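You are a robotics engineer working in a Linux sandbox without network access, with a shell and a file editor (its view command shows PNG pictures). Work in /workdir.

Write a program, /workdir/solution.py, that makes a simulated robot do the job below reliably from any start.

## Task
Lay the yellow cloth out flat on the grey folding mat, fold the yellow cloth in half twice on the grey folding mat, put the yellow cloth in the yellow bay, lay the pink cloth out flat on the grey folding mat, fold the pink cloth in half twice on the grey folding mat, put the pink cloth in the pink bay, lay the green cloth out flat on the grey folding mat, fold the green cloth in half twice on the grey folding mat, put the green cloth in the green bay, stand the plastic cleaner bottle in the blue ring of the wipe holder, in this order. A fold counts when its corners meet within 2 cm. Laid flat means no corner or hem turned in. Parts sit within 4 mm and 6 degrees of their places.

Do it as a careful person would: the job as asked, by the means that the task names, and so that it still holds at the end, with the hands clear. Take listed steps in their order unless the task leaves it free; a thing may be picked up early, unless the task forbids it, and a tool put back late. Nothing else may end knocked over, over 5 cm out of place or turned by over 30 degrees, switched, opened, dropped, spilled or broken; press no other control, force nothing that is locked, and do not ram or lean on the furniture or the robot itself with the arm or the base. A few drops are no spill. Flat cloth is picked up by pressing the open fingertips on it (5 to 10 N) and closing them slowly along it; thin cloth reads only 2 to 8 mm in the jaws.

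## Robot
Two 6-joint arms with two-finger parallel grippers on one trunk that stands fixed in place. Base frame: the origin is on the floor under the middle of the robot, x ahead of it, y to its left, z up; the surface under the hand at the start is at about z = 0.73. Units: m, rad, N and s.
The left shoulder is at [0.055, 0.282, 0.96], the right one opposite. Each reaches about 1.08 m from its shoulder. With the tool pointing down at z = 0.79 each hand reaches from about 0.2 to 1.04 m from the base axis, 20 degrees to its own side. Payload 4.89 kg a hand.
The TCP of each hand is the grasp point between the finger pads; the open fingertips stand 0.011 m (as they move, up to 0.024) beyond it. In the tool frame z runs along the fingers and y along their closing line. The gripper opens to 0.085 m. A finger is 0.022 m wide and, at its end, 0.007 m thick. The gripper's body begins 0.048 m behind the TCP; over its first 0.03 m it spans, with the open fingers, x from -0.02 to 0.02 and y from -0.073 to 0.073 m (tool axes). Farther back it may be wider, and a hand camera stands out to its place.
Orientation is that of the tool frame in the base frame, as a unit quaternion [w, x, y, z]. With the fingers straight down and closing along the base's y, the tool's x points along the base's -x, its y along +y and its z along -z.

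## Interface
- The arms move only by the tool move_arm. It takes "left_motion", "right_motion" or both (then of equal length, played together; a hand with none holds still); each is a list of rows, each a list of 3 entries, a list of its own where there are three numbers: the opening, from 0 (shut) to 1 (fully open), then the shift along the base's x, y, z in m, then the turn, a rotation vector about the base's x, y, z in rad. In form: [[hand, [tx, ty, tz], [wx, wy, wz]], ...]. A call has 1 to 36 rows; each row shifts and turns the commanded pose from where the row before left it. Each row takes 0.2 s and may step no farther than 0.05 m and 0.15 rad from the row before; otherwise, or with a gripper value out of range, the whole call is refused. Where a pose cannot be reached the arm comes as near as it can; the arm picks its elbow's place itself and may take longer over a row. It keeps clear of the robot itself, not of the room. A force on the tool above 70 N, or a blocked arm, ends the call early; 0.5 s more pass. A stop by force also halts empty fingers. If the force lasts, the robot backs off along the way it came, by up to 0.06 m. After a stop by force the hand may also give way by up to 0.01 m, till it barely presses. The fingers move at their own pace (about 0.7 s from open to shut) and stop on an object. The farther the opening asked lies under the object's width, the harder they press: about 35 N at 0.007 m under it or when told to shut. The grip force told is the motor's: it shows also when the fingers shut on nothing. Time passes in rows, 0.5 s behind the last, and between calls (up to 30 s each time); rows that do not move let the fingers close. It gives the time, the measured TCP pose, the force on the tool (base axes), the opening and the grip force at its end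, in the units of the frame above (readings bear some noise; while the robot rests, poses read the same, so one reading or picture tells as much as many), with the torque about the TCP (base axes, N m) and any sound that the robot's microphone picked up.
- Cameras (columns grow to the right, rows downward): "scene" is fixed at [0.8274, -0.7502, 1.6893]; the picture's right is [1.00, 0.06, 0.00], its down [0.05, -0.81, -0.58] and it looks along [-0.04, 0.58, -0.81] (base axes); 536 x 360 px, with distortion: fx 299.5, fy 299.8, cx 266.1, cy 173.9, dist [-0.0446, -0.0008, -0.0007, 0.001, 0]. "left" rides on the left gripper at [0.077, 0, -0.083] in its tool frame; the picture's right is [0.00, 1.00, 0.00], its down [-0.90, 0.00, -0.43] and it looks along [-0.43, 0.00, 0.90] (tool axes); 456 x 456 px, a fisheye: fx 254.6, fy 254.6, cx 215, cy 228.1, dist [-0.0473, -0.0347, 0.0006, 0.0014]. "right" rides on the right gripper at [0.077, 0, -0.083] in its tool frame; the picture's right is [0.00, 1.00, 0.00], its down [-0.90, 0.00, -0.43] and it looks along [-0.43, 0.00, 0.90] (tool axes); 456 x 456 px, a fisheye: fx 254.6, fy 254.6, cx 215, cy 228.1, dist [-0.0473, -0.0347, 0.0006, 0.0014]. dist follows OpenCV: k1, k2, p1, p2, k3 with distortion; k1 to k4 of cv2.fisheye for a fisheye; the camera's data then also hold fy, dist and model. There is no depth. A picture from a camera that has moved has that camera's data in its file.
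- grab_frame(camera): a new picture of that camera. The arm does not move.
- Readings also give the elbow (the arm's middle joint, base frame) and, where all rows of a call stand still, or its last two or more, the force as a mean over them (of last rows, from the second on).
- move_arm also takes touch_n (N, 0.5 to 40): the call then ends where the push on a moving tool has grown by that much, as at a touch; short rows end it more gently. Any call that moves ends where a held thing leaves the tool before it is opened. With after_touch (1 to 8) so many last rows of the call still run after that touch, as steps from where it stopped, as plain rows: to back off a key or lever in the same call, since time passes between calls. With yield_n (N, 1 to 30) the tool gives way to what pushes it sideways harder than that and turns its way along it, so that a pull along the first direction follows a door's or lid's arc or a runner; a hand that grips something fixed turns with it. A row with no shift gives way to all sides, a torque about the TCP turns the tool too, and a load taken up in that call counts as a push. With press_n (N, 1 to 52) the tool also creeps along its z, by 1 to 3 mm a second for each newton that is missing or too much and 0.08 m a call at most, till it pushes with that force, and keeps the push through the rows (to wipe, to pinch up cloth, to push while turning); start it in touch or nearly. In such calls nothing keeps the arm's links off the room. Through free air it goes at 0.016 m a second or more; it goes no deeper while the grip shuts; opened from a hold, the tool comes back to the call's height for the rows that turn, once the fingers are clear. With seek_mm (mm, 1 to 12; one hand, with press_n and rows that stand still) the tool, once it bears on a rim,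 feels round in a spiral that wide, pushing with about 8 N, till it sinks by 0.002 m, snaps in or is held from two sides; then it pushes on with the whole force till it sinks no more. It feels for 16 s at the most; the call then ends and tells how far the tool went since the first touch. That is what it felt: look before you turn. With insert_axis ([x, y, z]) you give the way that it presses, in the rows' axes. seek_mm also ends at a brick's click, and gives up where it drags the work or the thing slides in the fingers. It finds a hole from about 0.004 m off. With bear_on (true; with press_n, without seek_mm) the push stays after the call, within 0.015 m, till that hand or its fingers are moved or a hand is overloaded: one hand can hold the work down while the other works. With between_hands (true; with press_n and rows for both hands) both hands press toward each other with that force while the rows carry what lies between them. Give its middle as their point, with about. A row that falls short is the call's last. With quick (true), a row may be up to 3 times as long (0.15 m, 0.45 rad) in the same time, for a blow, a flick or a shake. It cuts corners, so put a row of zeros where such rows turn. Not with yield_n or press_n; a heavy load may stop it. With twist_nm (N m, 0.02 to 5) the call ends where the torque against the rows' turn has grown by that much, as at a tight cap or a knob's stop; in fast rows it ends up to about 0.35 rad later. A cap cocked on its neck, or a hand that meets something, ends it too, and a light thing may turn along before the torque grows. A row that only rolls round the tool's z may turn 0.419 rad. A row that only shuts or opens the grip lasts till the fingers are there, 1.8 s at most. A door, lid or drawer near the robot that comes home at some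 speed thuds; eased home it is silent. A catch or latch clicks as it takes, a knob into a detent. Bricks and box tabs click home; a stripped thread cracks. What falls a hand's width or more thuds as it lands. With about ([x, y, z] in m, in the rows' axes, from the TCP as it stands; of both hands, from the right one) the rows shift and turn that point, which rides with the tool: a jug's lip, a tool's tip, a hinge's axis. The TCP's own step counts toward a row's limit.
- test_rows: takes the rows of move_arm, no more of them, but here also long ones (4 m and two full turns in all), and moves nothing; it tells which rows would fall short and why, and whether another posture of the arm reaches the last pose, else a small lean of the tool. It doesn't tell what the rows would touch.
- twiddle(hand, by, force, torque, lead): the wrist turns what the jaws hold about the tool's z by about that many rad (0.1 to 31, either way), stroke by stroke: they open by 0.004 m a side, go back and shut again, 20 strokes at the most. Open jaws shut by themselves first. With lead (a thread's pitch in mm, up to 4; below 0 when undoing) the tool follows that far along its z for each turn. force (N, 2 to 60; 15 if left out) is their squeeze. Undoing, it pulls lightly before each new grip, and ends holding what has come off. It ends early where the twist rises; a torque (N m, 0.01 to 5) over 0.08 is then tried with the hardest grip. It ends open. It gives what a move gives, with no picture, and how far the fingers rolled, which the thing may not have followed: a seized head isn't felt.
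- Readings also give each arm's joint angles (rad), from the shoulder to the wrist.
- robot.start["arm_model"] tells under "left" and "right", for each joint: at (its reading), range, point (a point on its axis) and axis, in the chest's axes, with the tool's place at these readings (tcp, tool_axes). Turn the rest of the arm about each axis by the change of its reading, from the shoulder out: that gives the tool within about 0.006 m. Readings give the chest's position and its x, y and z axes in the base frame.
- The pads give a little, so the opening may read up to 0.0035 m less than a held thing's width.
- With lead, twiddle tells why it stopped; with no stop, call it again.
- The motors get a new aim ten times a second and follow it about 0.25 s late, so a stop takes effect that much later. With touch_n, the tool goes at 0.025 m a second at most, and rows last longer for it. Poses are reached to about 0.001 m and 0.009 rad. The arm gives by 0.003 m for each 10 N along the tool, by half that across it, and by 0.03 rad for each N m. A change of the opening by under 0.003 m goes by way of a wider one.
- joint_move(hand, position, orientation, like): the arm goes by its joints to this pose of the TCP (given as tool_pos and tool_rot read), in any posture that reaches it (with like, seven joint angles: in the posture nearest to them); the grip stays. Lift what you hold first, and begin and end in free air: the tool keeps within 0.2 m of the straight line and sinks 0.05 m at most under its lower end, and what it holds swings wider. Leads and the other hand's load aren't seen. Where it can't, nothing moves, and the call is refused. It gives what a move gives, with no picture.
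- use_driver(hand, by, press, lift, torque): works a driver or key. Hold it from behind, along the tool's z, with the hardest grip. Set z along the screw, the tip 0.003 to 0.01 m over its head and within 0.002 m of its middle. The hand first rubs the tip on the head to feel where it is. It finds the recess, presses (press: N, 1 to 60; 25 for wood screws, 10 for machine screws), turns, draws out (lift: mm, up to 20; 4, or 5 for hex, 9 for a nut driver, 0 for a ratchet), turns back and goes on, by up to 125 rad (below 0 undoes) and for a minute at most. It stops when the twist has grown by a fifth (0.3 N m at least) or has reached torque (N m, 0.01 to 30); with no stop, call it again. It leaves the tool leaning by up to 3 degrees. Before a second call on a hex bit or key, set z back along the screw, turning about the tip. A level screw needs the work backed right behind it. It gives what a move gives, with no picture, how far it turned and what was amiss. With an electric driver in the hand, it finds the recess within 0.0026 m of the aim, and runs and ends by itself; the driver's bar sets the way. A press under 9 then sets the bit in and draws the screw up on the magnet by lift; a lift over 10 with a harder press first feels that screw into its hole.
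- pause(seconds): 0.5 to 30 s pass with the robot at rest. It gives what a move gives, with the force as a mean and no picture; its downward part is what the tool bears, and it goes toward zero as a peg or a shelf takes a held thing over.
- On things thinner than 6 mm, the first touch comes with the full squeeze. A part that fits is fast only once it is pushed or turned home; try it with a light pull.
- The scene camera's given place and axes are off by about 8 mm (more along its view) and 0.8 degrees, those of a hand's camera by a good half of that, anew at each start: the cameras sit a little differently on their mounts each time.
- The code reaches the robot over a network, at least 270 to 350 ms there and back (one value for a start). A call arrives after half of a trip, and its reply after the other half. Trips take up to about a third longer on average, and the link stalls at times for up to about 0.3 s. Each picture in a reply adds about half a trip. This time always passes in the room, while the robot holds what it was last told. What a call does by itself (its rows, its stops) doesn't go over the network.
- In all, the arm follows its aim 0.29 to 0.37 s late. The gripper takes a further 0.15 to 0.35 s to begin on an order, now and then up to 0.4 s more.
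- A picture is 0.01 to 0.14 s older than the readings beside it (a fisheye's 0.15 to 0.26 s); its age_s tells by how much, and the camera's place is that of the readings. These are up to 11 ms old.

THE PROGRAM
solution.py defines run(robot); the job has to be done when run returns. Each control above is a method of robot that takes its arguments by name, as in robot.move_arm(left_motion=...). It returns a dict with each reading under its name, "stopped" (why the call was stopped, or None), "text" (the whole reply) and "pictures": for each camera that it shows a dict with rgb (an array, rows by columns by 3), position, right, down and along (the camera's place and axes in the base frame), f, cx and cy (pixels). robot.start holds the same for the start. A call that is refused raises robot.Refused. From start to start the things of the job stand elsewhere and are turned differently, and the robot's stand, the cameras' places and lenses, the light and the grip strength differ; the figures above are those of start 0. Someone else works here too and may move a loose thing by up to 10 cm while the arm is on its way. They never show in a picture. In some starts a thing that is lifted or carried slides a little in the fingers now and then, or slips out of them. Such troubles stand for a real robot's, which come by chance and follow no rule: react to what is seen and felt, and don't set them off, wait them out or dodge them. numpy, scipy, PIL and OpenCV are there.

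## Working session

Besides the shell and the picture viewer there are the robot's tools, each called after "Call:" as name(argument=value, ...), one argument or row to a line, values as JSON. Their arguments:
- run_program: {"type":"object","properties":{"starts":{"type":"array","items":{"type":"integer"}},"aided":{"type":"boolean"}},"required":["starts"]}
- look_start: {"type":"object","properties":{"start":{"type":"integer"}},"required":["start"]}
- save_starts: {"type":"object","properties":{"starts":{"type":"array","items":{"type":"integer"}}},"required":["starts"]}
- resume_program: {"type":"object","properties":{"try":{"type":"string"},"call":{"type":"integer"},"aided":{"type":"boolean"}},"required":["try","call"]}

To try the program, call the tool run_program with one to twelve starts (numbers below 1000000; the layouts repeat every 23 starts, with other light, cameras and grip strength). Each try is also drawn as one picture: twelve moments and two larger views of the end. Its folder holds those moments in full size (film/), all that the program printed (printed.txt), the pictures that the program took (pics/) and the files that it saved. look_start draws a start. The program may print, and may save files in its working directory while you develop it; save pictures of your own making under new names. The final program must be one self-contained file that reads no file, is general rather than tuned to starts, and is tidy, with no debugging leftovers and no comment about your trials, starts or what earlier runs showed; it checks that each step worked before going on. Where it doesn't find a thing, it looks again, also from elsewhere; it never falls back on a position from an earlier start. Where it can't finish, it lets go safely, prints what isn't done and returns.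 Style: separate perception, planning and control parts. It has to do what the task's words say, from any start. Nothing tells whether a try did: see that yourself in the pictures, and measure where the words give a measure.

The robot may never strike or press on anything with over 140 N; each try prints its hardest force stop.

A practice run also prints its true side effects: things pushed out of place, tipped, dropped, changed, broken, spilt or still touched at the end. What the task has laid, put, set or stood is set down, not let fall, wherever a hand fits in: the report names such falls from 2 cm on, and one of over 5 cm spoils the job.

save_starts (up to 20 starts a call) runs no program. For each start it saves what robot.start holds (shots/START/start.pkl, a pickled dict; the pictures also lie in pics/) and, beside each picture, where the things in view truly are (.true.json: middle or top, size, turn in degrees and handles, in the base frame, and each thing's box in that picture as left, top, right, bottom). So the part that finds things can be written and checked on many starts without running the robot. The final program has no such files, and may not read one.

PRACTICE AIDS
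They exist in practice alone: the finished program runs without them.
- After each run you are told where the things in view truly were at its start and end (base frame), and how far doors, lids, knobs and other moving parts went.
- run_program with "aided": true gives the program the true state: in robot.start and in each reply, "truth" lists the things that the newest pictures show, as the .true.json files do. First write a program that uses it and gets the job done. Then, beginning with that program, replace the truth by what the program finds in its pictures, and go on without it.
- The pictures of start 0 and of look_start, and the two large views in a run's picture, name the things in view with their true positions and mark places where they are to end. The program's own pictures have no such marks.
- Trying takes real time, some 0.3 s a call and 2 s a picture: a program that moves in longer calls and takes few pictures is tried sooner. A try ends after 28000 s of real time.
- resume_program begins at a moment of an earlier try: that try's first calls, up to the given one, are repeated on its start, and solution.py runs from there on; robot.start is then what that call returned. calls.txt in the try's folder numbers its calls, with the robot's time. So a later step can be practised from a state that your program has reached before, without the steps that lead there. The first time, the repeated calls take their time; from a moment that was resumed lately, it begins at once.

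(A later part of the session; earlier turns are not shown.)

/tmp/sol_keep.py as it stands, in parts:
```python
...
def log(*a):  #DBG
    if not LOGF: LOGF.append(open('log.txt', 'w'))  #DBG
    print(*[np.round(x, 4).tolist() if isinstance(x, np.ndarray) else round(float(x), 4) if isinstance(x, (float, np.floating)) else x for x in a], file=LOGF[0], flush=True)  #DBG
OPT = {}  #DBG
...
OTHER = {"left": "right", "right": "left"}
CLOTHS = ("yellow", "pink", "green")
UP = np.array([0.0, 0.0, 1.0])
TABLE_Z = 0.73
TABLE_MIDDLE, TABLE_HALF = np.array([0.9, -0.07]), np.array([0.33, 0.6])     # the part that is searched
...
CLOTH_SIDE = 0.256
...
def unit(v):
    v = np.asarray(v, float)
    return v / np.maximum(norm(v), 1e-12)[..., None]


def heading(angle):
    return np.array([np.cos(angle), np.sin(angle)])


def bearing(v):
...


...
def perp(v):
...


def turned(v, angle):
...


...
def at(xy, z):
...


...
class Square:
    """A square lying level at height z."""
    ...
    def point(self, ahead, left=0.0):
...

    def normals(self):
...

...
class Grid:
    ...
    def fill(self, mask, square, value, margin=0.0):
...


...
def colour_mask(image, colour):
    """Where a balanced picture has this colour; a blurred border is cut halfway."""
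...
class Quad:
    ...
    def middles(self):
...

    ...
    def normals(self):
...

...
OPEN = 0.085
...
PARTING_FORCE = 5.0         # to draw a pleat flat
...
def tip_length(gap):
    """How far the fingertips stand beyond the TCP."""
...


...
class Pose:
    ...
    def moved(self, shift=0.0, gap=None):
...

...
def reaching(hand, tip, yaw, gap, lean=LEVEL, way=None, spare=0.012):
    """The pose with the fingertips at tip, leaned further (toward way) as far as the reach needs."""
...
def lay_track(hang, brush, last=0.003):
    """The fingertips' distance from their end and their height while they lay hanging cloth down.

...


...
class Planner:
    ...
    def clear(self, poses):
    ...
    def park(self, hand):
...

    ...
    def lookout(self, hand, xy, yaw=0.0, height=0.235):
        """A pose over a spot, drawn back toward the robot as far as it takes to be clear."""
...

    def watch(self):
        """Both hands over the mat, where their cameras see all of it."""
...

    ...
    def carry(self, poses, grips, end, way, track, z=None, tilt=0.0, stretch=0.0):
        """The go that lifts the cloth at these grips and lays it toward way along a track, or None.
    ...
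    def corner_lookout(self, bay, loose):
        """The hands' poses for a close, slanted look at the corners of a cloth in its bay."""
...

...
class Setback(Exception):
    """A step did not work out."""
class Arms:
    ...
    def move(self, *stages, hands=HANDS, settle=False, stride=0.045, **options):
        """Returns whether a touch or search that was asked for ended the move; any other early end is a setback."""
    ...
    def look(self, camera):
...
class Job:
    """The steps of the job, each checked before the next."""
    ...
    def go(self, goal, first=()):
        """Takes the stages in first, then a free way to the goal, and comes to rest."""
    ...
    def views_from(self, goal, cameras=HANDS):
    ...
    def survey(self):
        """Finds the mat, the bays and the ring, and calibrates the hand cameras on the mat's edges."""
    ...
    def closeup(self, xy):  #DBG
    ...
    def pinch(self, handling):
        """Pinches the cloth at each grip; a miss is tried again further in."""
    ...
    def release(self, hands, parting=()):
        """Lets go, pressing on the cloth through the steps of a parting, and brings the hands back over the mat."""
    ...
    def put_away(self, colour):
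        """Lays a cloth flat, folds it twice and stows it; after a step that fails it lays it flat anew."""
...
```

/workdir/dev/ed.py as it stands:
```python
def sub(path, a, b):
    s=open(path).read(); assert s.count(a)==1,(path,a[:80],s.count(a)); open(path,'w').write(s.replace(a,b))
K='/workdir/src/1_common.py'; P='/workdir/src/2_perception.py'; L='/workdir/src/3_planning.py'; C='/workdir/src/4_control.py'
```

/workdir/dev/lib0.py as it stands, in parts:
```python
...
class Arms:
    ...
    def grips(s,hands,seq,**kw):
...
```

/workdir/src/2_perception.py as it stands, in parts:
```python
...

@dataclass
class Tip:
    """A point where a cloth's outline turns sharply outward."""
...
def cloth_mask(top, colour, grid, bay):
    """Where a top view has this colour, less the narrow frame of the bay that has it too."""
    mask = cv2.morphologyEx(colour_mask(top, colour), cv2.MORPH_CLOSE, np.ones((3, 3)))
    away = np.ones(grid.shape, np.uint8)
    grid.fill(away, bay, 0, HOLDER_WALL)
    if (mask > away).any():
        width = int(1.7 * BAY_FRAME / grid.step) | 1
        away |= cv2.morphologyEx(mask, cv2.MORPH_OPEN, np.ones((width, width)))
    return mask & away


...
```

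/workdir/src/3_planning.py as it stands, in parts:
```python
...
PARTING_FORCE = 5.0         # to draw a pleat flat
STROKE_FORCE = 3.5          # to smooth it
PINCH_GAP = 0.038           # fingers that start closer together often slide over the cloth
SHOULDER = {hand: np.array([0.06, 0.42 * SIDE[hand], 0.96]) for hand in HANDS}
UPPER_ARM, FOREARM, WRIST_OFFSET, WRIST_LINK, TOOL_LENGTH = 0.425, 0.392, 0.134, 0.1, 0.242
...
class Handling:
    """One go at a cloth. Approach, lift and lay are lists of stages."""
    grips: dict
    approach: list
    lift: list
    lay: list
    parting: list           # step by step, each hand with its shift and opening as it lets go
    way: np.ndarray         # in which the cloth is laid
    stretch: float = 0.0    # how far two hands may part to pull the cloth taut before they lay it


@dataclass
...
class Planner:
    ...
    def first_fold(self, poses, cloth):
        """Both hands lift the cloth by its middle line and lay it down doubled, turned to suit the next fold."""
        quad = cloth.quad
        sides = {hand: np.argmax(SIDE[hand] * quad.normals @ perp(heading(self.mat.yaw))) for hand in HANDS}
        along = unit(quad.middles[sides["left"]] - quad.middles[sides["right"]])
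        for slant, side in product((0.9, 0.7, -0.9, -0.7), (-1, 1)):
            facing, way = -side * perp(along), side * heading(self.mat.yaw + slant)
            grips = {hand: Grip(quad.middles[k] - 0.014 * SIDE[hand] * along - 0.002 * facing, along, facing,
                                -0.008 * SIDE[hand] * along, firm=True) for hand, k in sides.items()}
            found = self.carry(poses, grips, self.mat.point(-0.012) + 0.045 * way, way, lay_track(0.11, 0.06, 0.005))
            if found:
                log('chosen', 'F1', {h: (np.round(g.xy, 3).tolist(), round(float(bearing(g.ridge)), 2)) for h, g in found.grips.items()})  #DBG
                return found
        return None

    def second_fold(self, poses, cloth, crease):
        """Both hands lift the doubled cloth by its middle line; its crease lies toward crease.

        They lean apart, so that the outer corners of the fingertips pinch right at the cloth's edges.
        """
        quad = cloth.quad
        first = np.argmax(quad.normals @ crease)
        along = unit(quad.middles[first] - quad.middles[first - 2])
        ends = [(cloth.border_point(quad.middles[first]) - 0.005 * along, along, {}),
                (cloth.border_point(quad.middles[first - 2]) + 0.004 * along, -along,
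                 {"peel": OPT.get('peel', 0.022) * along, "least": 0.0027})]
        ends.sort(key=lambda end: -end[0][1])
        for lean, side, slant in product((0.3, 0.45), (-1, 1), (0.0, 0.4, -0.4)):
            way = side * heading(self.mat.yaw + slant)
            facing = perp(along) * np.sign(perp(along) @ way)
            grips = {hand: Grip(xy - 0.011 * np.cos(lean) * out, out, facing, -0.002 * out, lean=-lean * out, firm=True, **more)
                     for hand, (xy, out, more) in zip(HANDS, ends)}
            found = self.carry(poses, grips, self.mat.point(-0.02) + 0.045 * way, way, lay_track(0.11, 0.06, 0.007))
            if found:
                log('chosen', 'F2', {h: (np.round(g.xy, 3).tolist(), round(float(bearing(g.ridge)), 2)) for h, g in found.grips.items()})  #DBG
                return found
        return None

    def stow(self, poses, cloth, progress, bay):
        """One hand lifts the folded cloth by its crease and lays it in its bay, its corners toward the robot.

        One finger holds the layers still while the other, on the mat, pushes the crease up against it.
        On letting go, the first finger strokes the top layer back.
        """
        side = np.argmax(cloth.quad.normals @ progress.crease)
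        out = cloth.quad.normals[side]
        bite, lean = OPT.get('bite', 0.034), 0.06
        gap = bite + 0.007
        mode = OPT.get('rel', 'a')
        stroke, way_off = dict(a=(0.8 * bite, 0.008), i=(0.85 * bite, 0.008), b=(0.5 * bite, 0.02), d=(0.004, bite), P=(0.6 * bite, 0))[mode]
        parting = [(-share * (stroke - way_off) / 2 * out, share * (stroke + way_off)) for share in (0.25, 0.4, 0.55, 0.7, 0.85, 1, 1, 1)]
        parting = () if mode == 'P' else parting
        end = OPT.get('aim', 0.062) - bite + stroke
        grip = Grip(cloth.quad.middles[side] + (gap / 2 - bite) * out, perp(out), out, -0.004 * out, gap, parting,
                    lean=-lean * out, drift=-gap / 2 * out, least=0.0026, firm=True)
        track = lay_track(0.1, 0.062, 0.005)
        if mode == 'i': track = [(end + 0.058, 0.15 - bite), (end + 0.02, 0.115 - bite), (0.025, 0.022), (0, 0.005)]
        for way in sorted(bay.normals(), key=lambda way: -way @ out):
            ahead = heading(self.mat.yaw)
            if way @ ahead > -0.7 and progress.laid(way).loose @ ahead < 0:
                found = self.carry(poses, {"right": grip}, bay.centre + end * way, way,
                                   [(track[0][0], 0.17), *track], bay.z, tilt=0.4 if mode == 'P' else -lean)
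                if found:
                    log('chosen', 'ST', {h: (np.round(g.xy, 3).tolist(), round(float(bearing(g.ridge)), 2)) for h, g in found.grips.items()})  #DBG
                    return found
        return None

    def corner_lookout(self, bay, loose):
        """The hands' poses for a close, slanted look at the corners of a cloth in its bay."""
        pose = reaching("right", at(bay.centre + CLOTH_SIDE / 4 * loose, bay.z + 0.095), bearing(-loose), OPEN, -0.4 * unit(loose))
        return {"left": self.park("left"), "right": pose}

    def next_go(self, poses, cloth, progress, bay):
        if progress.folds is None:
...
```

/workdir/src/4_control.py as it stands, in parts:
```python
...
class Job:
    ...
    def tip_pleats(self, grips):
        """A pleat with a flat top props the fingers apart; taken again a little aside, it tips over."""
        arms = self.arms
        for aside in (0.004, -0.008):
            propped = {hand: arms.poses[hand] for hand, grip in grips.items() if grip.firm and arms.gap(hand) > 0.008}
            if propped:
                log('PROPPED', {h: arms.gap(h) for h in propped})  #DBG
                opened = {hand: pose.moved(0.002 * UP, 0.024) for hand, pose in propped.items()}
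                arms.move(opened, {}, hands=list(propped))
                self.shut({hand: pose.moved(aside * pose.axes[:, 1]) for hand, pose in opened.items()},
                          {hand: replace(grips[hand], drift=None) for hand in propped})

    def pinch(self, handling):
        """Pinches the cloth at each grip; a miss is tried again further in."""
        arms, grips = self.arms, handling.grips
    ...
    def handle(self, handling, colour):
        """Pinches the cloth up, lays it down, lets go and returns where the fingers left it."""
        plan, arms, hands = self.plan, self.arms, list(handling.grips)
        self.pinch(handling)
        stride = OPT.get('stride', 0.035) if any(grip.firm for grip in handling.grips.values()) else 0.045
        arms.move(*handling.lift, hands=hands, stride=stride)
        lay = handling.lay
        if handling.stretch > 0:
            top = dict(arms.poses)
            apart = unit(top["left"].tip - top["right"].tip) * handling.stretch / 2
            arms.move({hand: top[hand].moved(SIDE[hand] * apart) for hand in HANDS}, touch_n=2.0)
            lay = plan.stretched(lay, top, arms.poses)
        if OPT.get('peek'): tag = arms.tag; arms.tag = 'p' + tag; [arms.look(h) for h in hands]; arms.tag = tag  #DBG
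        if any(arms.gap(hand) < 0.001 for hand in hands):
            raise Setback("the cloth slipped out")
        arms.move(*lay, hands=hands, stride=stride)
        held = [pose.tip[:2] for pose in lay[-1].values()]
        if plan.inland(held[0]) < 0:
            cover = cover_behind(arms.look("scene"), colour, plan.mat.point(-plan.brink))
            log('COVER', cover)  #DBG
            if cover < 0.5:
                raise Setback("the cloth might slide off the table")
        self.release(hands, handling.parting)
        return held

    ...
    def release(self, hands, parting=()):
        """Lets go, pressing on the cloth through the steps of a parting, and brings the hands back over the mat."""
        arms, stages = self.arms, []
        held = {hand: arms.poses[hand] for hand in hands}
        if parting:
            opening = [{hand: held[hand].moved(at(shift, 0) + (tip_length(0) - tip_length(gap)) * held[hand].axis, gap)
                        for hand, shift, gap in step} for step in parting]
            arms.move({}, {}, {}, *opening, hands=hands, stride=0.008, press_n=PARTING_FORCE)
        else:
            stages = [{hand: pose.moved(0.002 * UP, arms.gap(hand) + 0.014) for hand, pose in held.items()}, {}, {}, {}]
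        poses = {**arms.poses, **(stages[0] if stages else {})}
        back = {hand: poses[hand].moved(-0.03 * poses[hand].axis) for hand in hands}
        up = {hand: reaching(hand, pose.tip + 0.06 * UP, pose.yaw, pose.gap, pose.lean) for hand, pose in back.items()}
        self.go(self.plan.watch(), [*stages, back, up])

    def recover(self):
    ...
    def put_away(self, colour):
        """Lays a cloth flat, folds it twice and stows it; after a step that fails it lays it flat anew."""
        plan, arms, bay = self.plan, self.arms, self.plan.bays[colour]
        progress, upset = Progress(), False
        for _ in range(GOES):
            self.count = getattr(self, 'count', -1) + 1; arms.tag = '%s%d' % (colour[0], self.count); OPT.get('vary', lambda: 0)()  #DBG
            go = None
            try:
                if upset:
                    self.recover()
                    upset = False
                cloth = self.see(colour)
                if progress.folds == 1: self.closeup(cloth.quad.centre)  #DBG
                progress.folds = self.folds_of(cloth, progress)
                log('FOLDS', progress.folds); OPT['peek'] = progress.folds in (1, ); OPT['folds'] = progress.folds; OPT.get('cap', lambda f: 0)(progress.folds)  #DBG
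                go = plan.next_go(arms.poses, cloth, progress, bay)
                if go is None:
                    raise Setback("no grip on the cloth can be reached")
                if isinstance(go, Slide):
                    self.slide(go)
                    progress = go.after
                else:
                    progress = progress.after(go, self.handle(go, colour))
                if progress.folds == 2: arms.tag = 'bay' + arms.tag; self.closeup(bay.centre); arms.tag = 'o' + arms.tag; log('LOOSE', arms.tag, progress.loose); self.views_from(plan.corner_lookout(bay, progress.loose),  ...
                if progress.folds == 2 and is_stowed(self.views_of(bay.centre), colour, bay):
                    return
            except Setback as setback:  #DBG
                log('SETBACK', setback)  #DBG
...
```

View /workdir/view/m.png

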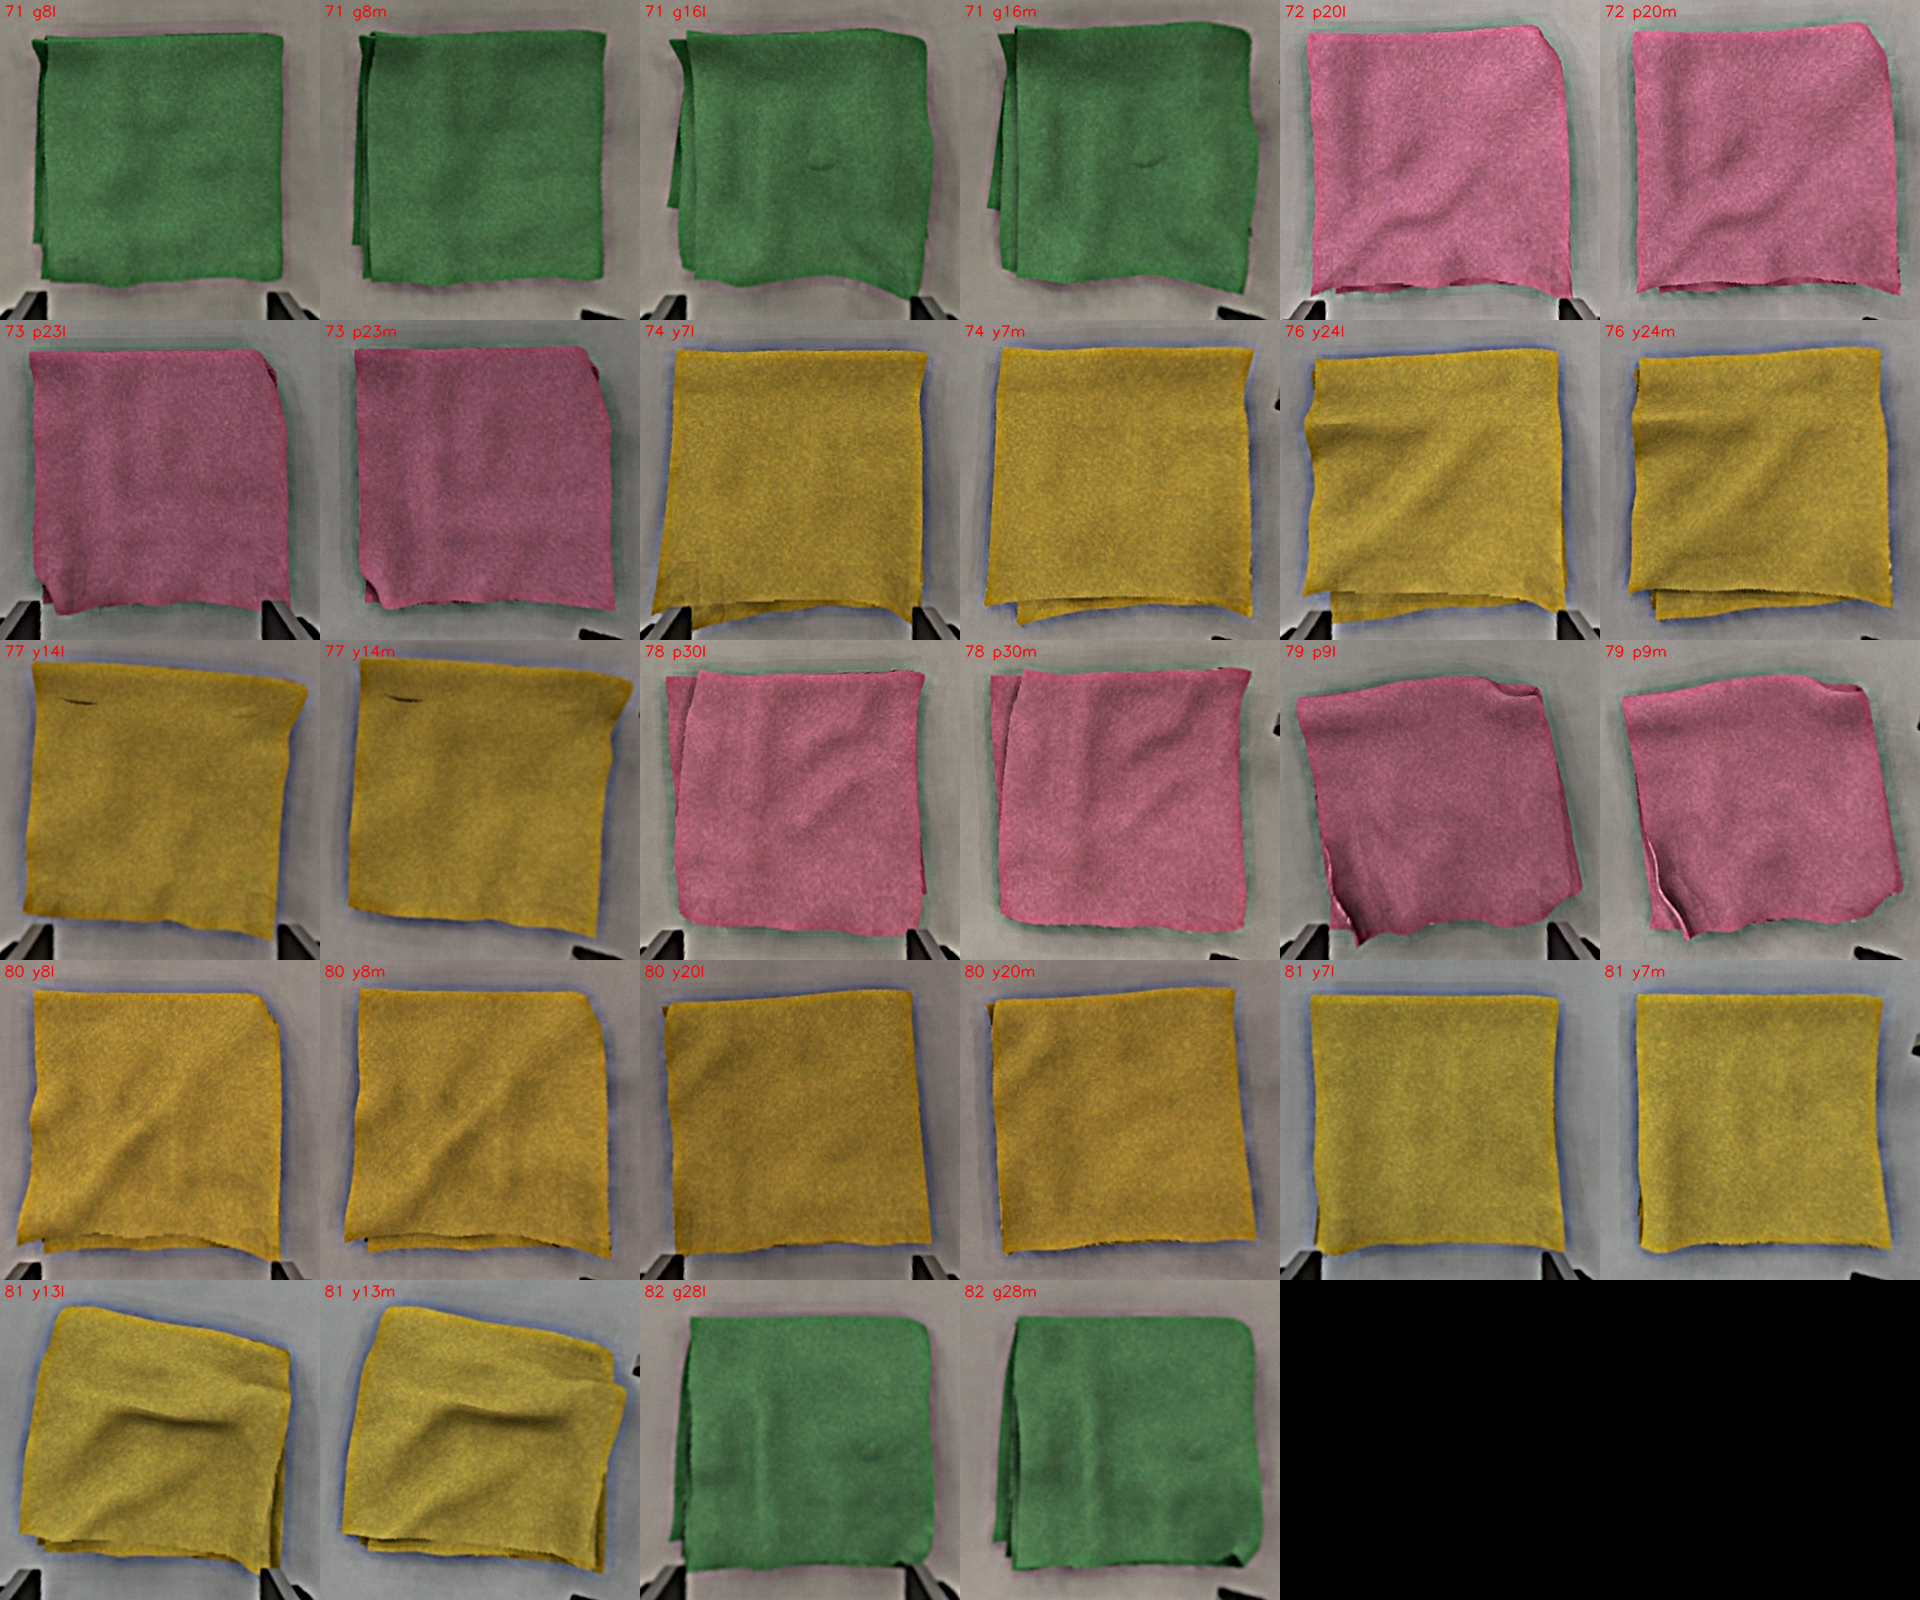

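```bash
cd /workdir; cp -r src src_017; cat > /tmp/e1.py <<'EOF'
exec(open('/workdir/dev/ed.py').read())
sub(P,'''    """Where a top view has this colour, less the narrow frame of the bay that has it too."""
    mask = cv2.morphologyEx(colour_mask(top, colour), cv2.MORPH_CLOSE, np.ones((3, 3)))
    away = np.ones(grid.shape, np.uint8)
''','''    """Where a top view has this colour on the table, less the narrow frame of the bay that has it too."""
    table, away = np.zeros(grid.shape, np.uint8), np.ones(grid.shape, np.uint8)
    grid.fill(table, Square(TABLE_MIDDLE, 0.0, 2 * TABLE_HALF.max(), TABLE_Z), 1)
    mask = cv2.morphologyEx(colour_mask(top, colour), cv2.MORPH_CLOSE, np.ones((3, 3))) & table
''')
sub(L,'''    stretch: float = 0.0    # how far two hands may part to pull the cloth taut before they lay it
''','''    stretch: float = 0.0    # how far two hands may part to pull the cloth taut before they lay it
    ironed: bool = False    # whether the fingertips bear on the cloth through the last stage of the lay
''')
sub(L,'''@dataclass
class Grip:''','''def fold_track(last):
    """The track for cloth that hangs doubled. It ends with a low stretch, which draws the bottom flap straight."""
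    low = OPT.get('low', 0.028)
    return [(back + low, height) for back, height in lay_track(0.11, 0.06, last)] + [(0.0, last)] * (low > 0)


@dataclass
class Grip:''')
sub(L,'''self.mat.point(-0.012) + 0.045 * way, way, lay_track(0.11, 0.06, 0.005))
            if found:
''','''self.mat.point(-0.012) + (0.045 + 0.5 * OPT.get('low', 0.028)) * way, way, fold_track(0.005))
            if found:
                found.ironed = OPT.get('iron', True)
''')
sub(L,'''self.mat.point(-0.02) + 0.045 * way, way, lay_track(0.11, 0.06, 0.007))
            if found:
''','''self.mat.point(-0.02) + 0.06 * way, way, fold_track(0.006 if OPT.get('iron', True) else 0.004), tilt=OPT.get('tilt', 0.0))
            if found:
                found.ironed = OPT.get('iron', True)
''')
sub(L,'''        grip = Grip(cloth.quad.middles[side] + (gap / 2 - bite) * out, perp(out)''','''        aside = OPT.get('aside', 0.0) * perp(out) * np.sign(perp(out) @ progress.loose)
        grip = Grip(cloth.quad.middles[side] + aside + (gap / 2 - bite) * out, perp(out)''')
sub(L,'''                found = self.carry(poses, {"right": grip}, bay.centre + end * way, way,''','''                found = self.carry(poses, {"right": grip}, bay.centre + end * way + turned(aside, bearing(way) - bearing(out)), way,''')
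sub(C,'''        self.pinch(handling)
        stride''','''        self.pinch(handling)
        first = {hand: arms.gap(hand) for hand in hands}
        stride''')
sub(C,'''        arms.move(*lay, hands=hands, stride=stride)
        held =''','''        # A bundle is not pressed on the mat, where it may catch.
        bundled = [hand for hand in hands if not handling.grips[hand].firm and (first[hand] > 0.0045 or arms.gap(hand) > 0.0032)]
        log('BUNDLED', bundled)  #DBG
        last = {hand: pose.moved(0.011 * (hand in bundled) * UP) for hand, pose in lay[-1].items()}
        if handling.ironed:
            arms.move(*lay[:-1], hands=hands, stride=stride)
            arms.move({}, {}, {}, last, {}, hands=hands, stride=0.007, press_n=IRONING_FORCE)
        else:
            arms.move(*lay[:-1], last, hands=hands, stride=stride)
        held =''')
sub(C,'''        self.release(hands, handling.parting)
''','''        self.release(hands, [[entry for entry in step if entry[0] not in bundled] for step in handling.parting])
''')
sub(C,'''        arms, stages = self.arms, []
        held = {hand: arms.poses[hand] for hand in hands}
        if parting:
            opening = [{hand: held[hand].moved(at(shift, 0) + (tip_length(0) - tip_length(gap)) * held[hand].axis, gap)
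                        for hand, shift, gap in step} for step in parting]
            arms.move({}, {}, {}, *opening, hands=hands, stride=0.008, press_n=PARTING_FORCE)
        else:
            stages = [{hand: pose.moved(0.002 * UP, arms.gap(hand) + 0.014) for hand, pose in held.items()}, {}, {}, {}]
        poses = {**arms.poses, **(stages[0] if stages else {})}
        back = {hand: poses[hand].moved(-0.03 * poses[hand].axis) for hand in hands}
        up = {hand: reaching(hand, pose.tip + 0.06 * UP, pose.yaw, pose.gap, pose.lean) for hand, pose in back.items()}
        self.go(self.plan.watch(), [*stages, back, up])
''','''        arms = self.arms
        held = {hand: arms.poses[hand] for hand in hands}
        opening = [{hand: held[hand].moved(at(shift, 0) + (tip_length(0) - tip_length(gap)) * held[hand].axis, gap)
                    for hand, shift, gap in step} for step in parting]
        if any(opening):
            arms.move({}, {}, {}, *opening, hands=list(opening[0]), stride=0.008, press_n=PARTING_FORCE)
        opened = {hand: pose.moved(0.002 * UP, arms.gap(hand) + 0.014) for hand, pose in held.items() if arms.poses[hand].gap == 0}
        poses = {**arms.poses, **opened}
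        back = {hand: poses[hand].moved(-0.03 * poses[hand].axis) for hand in hands}
        up = {hand: reaching(hand, pose.tip + 0.06 * UP, pose.yaw, pose.gap, pose.lean) for hand, pose in back.items()}
        self.go(self.plan.watch(), [opened] * 4 * bool(opened) + [back, up])
''')
sub(L,'''STROKE_FORCE = 3.5          # to smooth it
''','''STROKE_FORCE = 3.5          # to smooth it
IRONING_FORCE = 3.0         # to draw the bottom flap of a fold straight
''')
sub(C,'''                if progress.folds == 1: self.closeup(cloth.quad.centre)  #DBG
''','''                OPT.get('seen', lambda *a: 0)(self, cloth, progress)  #DBG
''')
sub(C,'''arms.tag = 'bay' + arms.tag; self.closeup(bay.centre); arms.tag = 'o' + arms.tag; log('LOOSE', arms.tag, progress.loose); self.views_from(plan.corner_lookout(bay, progress.loose), ['right']); arms.tag = arms.tag[1:]  #DBG''','''OPT.get('stowed', lambda *a: 0)(self, bay, progress)  #DBG''')
sub(L,'''    def corner_lookout(self, bay, loose):
        """The hands' poses for a close, slanted look at the corners of a cloth in its bay."""
        pose = reaching("right", at(bay.centre + CLOTH_SIDE / 4 * loose, bay.z + 0.095), bearing(-loose), OPEN, -0.4 * unit(loose))
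        return {"left": self.park("left"), "right": pose}

''','')
EOF
python3 /tmp/e1.py
cat > dev/x18.py <<'EOF'

def shots(job, xy, kind, which='l'):
    arms, plan, tag = job.arms, job.plan, job.arms.tag
    for pre, yaw, height in (('l', 0.0, 0.045), ('m', -1.3, 0.05)):
        if pre not in which: continue
        arms.tag = pre + kind + tag
        pose = plan.lookout('right', xy + 0.05 * heading(yaw), yaw, height)
        try: job.views_from({'right': pose, 'left': plan.park('left')}, ['right'])
        except Setback: log('no view', pre)
    arms.tag = tag

def graze(job, edge, out, kind):
    arms, plan, tag = job.arms, job.plan, job.arms.tag
    hand = 'left' if out[1] > 0 else 'right'
    pose = reaching(hand, at(edge - 0.002 * out, TABLE_Z + (0.04 if hand == 'left' else 0.06)), bearing(-out), OPEN, -0.7 * out)
    arms.tag = kind + tag; log('GRAZE', arms.tag, edge, out)
    try:
        if not plan.clear({hand: pose}): raise Setback('x')
        job.go({hand: pose.moved(0.06 * UP), OTHER[hand]: plan.park(OTHER[hand])})
        arms.move({hand: pose}, hands=[hand], settle=True); arms.look(hand)
        arms.move({hand: pose.moved(0.06 * UP)}, hands=[hand])
    except Setback: log('no view', kind)
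    arms.tag = tag

_job, _stowed = run, is_stowed
def is_stowed(*a):
    _stowed(*a); return True
def run(robot):
    k = int(round(robot.start['pictures']['scene']['f'] * 100))
    rng = np.random.default_rng(k + 3); t0 = time.time(); order = []
    def cap(folds):
        if time.time() - t0 > 3200 and folds is None: raise KeyboardInterrupt
        OPT['peek'] = False
        if folds == 0: OPT.update([dict(low=0.0, iron=False), dict(low=0.028, iron=True), dict(low=0.028, iron=True)][rng.integers(3)])
        if folds == 1:
            if not order: order.extend(rng.permutation(3))
            OPT.update([dict(low=0.028, iron=True, tilt=0.0), dict(low=0.028, iron=True, tilt=0.4), dict(low=0.028, iron=False, tilt=0.6)][order.pop()])
        if folds == 2: OPT.update(rel=str(rng.choice(['i', 'a'])), aside=float(rng.choice([0, 0.015])), aim=0.06)
        log('MODE', {k: v for k, v in OPT.items() if not callable(v)})
    def seen(job, cloth, progress):
        q = cloth.quad
        if progress.folds == 0 and 0.4 < cloth.area / CLOTH_SIDE ** 2 < 0.6:
            ends = np.argsort(q.sides)[:2]; e = max(ends, key=lambda i: q.normals[i][1])
            log('HALF', job.arms.tag, progress.crease, q.centre); graze(job, q.middles[e], q.normals[e], 'h')
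        if progress.folds == 1:
            log('LOOSE', job.arms.tag, progress.crease, progress.loose, q.centre)
            e = np.argmax(q.normals @ (progress.loose + progress.crease)); graze(job, q.middles[e], q.normals[e], 'q')
            shots(job, q.centre, 'mat')
    def stowed(job, bay, progress):
        job.arms.tag += 'x1'
        log('LOOSE', job.arms.tag, progress.crease, progress.loose, bay.centre); shots(job, bay.centre, 'bay', 'lm')
    OPT.update(cap=cap, seen=seen, stowed=stowed)
    job = Job(robot)
    try:
        job.survey()
        for n in range(6): job.put_away(CLOTHS[(k + n) % 3])
    except KeyboardInterrupt: print('time cap')
    except Setback as s: print(s)
EOF
python3 dev/build.py dev/x18.py; cat dev/mock.py | head -120; for k in 0 1 2; do python3 dev/mock.py $k | grep -v NEAR | tail -5; done
```

```text
1948 lines
"""Kinematic stand-in for the robot: checks row limits and reach, draws a flat world. For smoke tests only."""
import sys, os, pickle, json, runpy, tempfile, shutil
import numpy as np, cv2
from scipy.spatial.transform import Rotation as R
B=runpy.run_path('/workdir/dev/base.py')
class Refused(Exception): pass
COL={'pink':(190,100,130),'green':(60,140,80),'yellow':(190,160,40)}
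sq=lambda c,h:np.array(c)+np.array(h)*np.array([[1,1],[1,-1],[-1,-1],[-1,1]])
BAY={'yellow':[0.903,-0.335],'pink':[0.725,-0.335],'green':[0.725,-0.513]}
PILE={'yellow':[0.74,0.22],'pink':[0.97,0.2],'green':[0.814,0.395]}
KITE=np.array([[0.745,-0.2],[0.82,0.06],[0.75,0.14],[0.68,0.07]])
def rot(P,a):
    c=P.mean(0); return c+(P-c)@np.array([[np.cos(a),np.sin(a)],[-np.sin(a),np.cos(a)]])
SEQ=[None,KITE,np.array([[0.88,-0.18],[0.85,0.06],[0.72,0.12],[0.63,-0.1]]),sq([0.687,-0.055],[0.098,0.128]),sq([0.785,-0.055],0.128),rot(sq([0.783,-0.055],[0.065,0.128]),0.9),sq([0.775,-0.055],0.065),"bay"]
class Mock:
    Refused=Refused
    def __init__(s,k=0):
        s.start=pickle.load(open(f'/workdir/shots/{k}/start.pkl','rb'))
        T={t['name']:t for t in json.load(open(f'/workdir/shots/{k}/pics/000_scene.true.json'))['things']}
        s.bottle=np.array([*T['plastic cleaner bottle']['centre'][:2],0.73]); s.inhand=None
        s.p={h:np.array(s.start[h+'_tool_pos']) for h in B['HANDS']}
        s.R={h:R.from_quat(np.roll(s.start[h+'_tool_rot'],-1)) for h in B['HANDS']}
        s.g={h:1 for h in B['HANDS']}; s.t=0; s.stage={c:0 for c in COL}; s.held=None
        s.G=B['Grid']([0.9,0],np.array([0.5,0.8]),0.001); s.draw()
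    def shape(s,c):
        P=SEQ[min(s.stage[c],7)]
        return np.array(PILE[c])+0.075*np.array([[1,0.1],[0,-1],[-1,0],[0.1,1]]) if P is None else sq(BAY[c],0.062) if isinstance(P,str) else P
    def cur(s): return next((c for c in ('yellow','pink','green') if s.stage[c]<7),'green')
    def draw(s):
        w=np.full(s.G.shape+(3,),85,np.uint8)
        def poly(P,c): cv2.fillPoly(w,[np.round(s.G.px(np.array(P))).astype(np.int32)],c)
        poly(sq([0.291,0],[0.3,0.8]),(110,105,95)); poly(sq([0.795,-0.055],0.165),(175,175,172)); poly(sq([0.814,-0.424],0.184),(200,200,200))
        for c,p in BAY.items(): poly(sq(p,0.083),COL[c]); poly(sq(p,0.068),(200,200,200))
        for c in COL: poly(s.shape(c),COL[c])
        s.w=w
    def reply(s,stopped=None,**kw):
        r=dict(stopped=stopped,text='',time_s=round(s.t,1),pictures={})
        for h in s.p:
            r[h+'_tool_pos']=s.p[h].tolist(); r[h+'_tool_rot']=np.roll(s.R[h].as_quat(),1).tolist()
            r[h+'_ft_force']=r[h+'_mean force']=[0,0,6.0 if 'press_n' in kw else 0]; r[h+'_moment']=[0,0,0]
            r[h+'_finger_gap']=max(s.g[h]*0.085,0.049 if s.inhand is not None and h=='right' else 0.003); r[h+'_finger_force']=30*(s.g[h]==0)
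        return r
    def move_arm(s,left_motion=None,right_motion=None,**kw):
        M={h:m for h,m in (('left',left_motion),('right',right_motion)) if m is not None}
        assert len({len(m) for m in M.values()})==1
        json.dumps([M,kw]); n=len(next(iter(M.values()))); assert 1<=n<=36
        worst={h:1 for h in M}; near=1; stopped=None
        for i in range(n):
            for h,m in M.items():
                g,d,w=m[i]; assert 0<=g<=1 and np.linalg.norm(d)<=0.05 and np.linalg.norm(w)<=0.15,(m[i])
                if 'touch_n' in kw and len(M)==2: d=np.array(d)*0.2; stopped='as much as was asked'
                s.p[h]=s.p[h]+d; s.R[h]=R.from_rotvec(w)*s.R[h]
                if s.inhand is not None and h=='right':
                    s.bottle=s.p[h]+s.inhand
                    if s.bottle[2]<0.735 and 'touch_n' in kw: s.p[h][2]+=0.735-s.bottle[2]; s.bottle[2]=0.735; stopped='as much as was asked'
                    if g>0.6: s.inhand=None
                elif h=='right' and g<0.55<s.g[h] and np.linalg.norm(s.p[h][:2]-s.bottle[:2])<0.02: s.inhand=s.bottle-s.p[h]
                elif g==0 and s.g[h]>0: s.held=s.cur()
                elif g>0 and s.g[h]==0 and s.held: s.stage[s.held]+=(s.stage[s.held]!=6 or s.p[h][1]<-0.23); s.held=None; s.draw()
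                s.g[h]=g; worst[h]=min(worst[h],B['reach_margin'](h,s.p[h],s.R[h]))
            near=min(near,np.linalg.norm(s.p['left']-s.p['right']))
        s.t+=0.2*n+1.2
        if 'press_n' in kw and len(M)==2 and all(np.linalg.norm(np.sum([r[1] for r in m],0))>0.07 for m in M.values()):
            c=s.cur(); s.stage[c]+=1; s.draw()
        for h in M:
            if worst[h]<0.001: print('t',round(s.t,1),'REACH',h,round(worst[h],3),s.p[h].round(3))
        if near<0.14: print('t',round(s.t,1),'NEAR',near)
        return s.reply(stopped,**kw)
    def pause(s,seconds): s.t+=seconds; return s.reply()
    def grab_frame(s,camera):
        pic=dict(s.start['pictures'][camera]); s.t+=0.5
        if camera!='scene':
            T=s.R[camera]; pic['position']=s.p[camera]+T.apply([0.077,0,-0.083]); pic['right']=T.apply([0,1,0]); pic['down']=T.apply([-0.903,0,-0.4296]); pic['along']=T.apply([-0.4296,0,0.903])
        v=B['View'](pic); H,W=pic['rgb'].shape[:2]
        m=s.G.px(v.on_plane(np.indices((H,W))[::-1].reshape(2,-1).T,0.733)).reshape(H,W,2).astype(np.float32)
        im=cv2.remap(s.w,m,None,cv2.INTER_LINEAR)
        def cyl(c,r,z0,z1,col):
            P=np.array([[c[0]+r*np.cos(a),c[1]+r*np.sin(a),z] for a in np.arange(0,6.3,0.2) for z in (z0,z1)])
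            if (B['unit'](P[0]-v.place)@v.axes[2])>0.4: cv2.fillPoly(im,[cv2.convexHull(np.round(v.project(P)*8).astype(np.int32))],col,shift=3)
        cyl([0.903,-0.513],0.035,0.735,0.77,(25,85,150)); b=s.bottle; cyl(b,0.025,b[2],b[2]+0.1,(200,200,200)); cyl(b,0.0125,b[2]+0.11,b[2]+0.132,(200,50,15))
        pic['rgb']=im
        return dict(pictures={camera:pic},stopped=None,text='')
if __name__=='__main__':
    d='/tmp/mock'; shutil.rmtree(d,ignore_errors=True); os.makedirs(d); os.chdir(d)
    m=Mock(int(sys.argv[1]))
    runpy.run_path('/workdir/solution.py')['run'](m); print('t',round(m.t),m.stage,m.bottle.round(3))
    if os.path.exists('log.txt'):
        L=open('log.txt').read()
        if 'Traceback' in L: print(L[L.index('Traceback'):])
        print(''.join(l for l in L.splitlines(True) if 'SETBACK' in l),end='')
the pink cloth would not lie as it should
t 2613 {'pink': 0, 'green': 0, 'yellow': np.int64(6)} [ 1.09 -0.19  0.73]
the green cloth would not lie as it should
t 2652 {'pink': 0, 'green': 0, 'yellow': np.int64(6)} [ 1.058 -0.077  0.73 ]
the pink cloth would not lie as it should
t 2613 {'pink': 0, 'green': 0, 'yellow': np.int64(6)} [ 1.098 -0.3    0.73 ]
```

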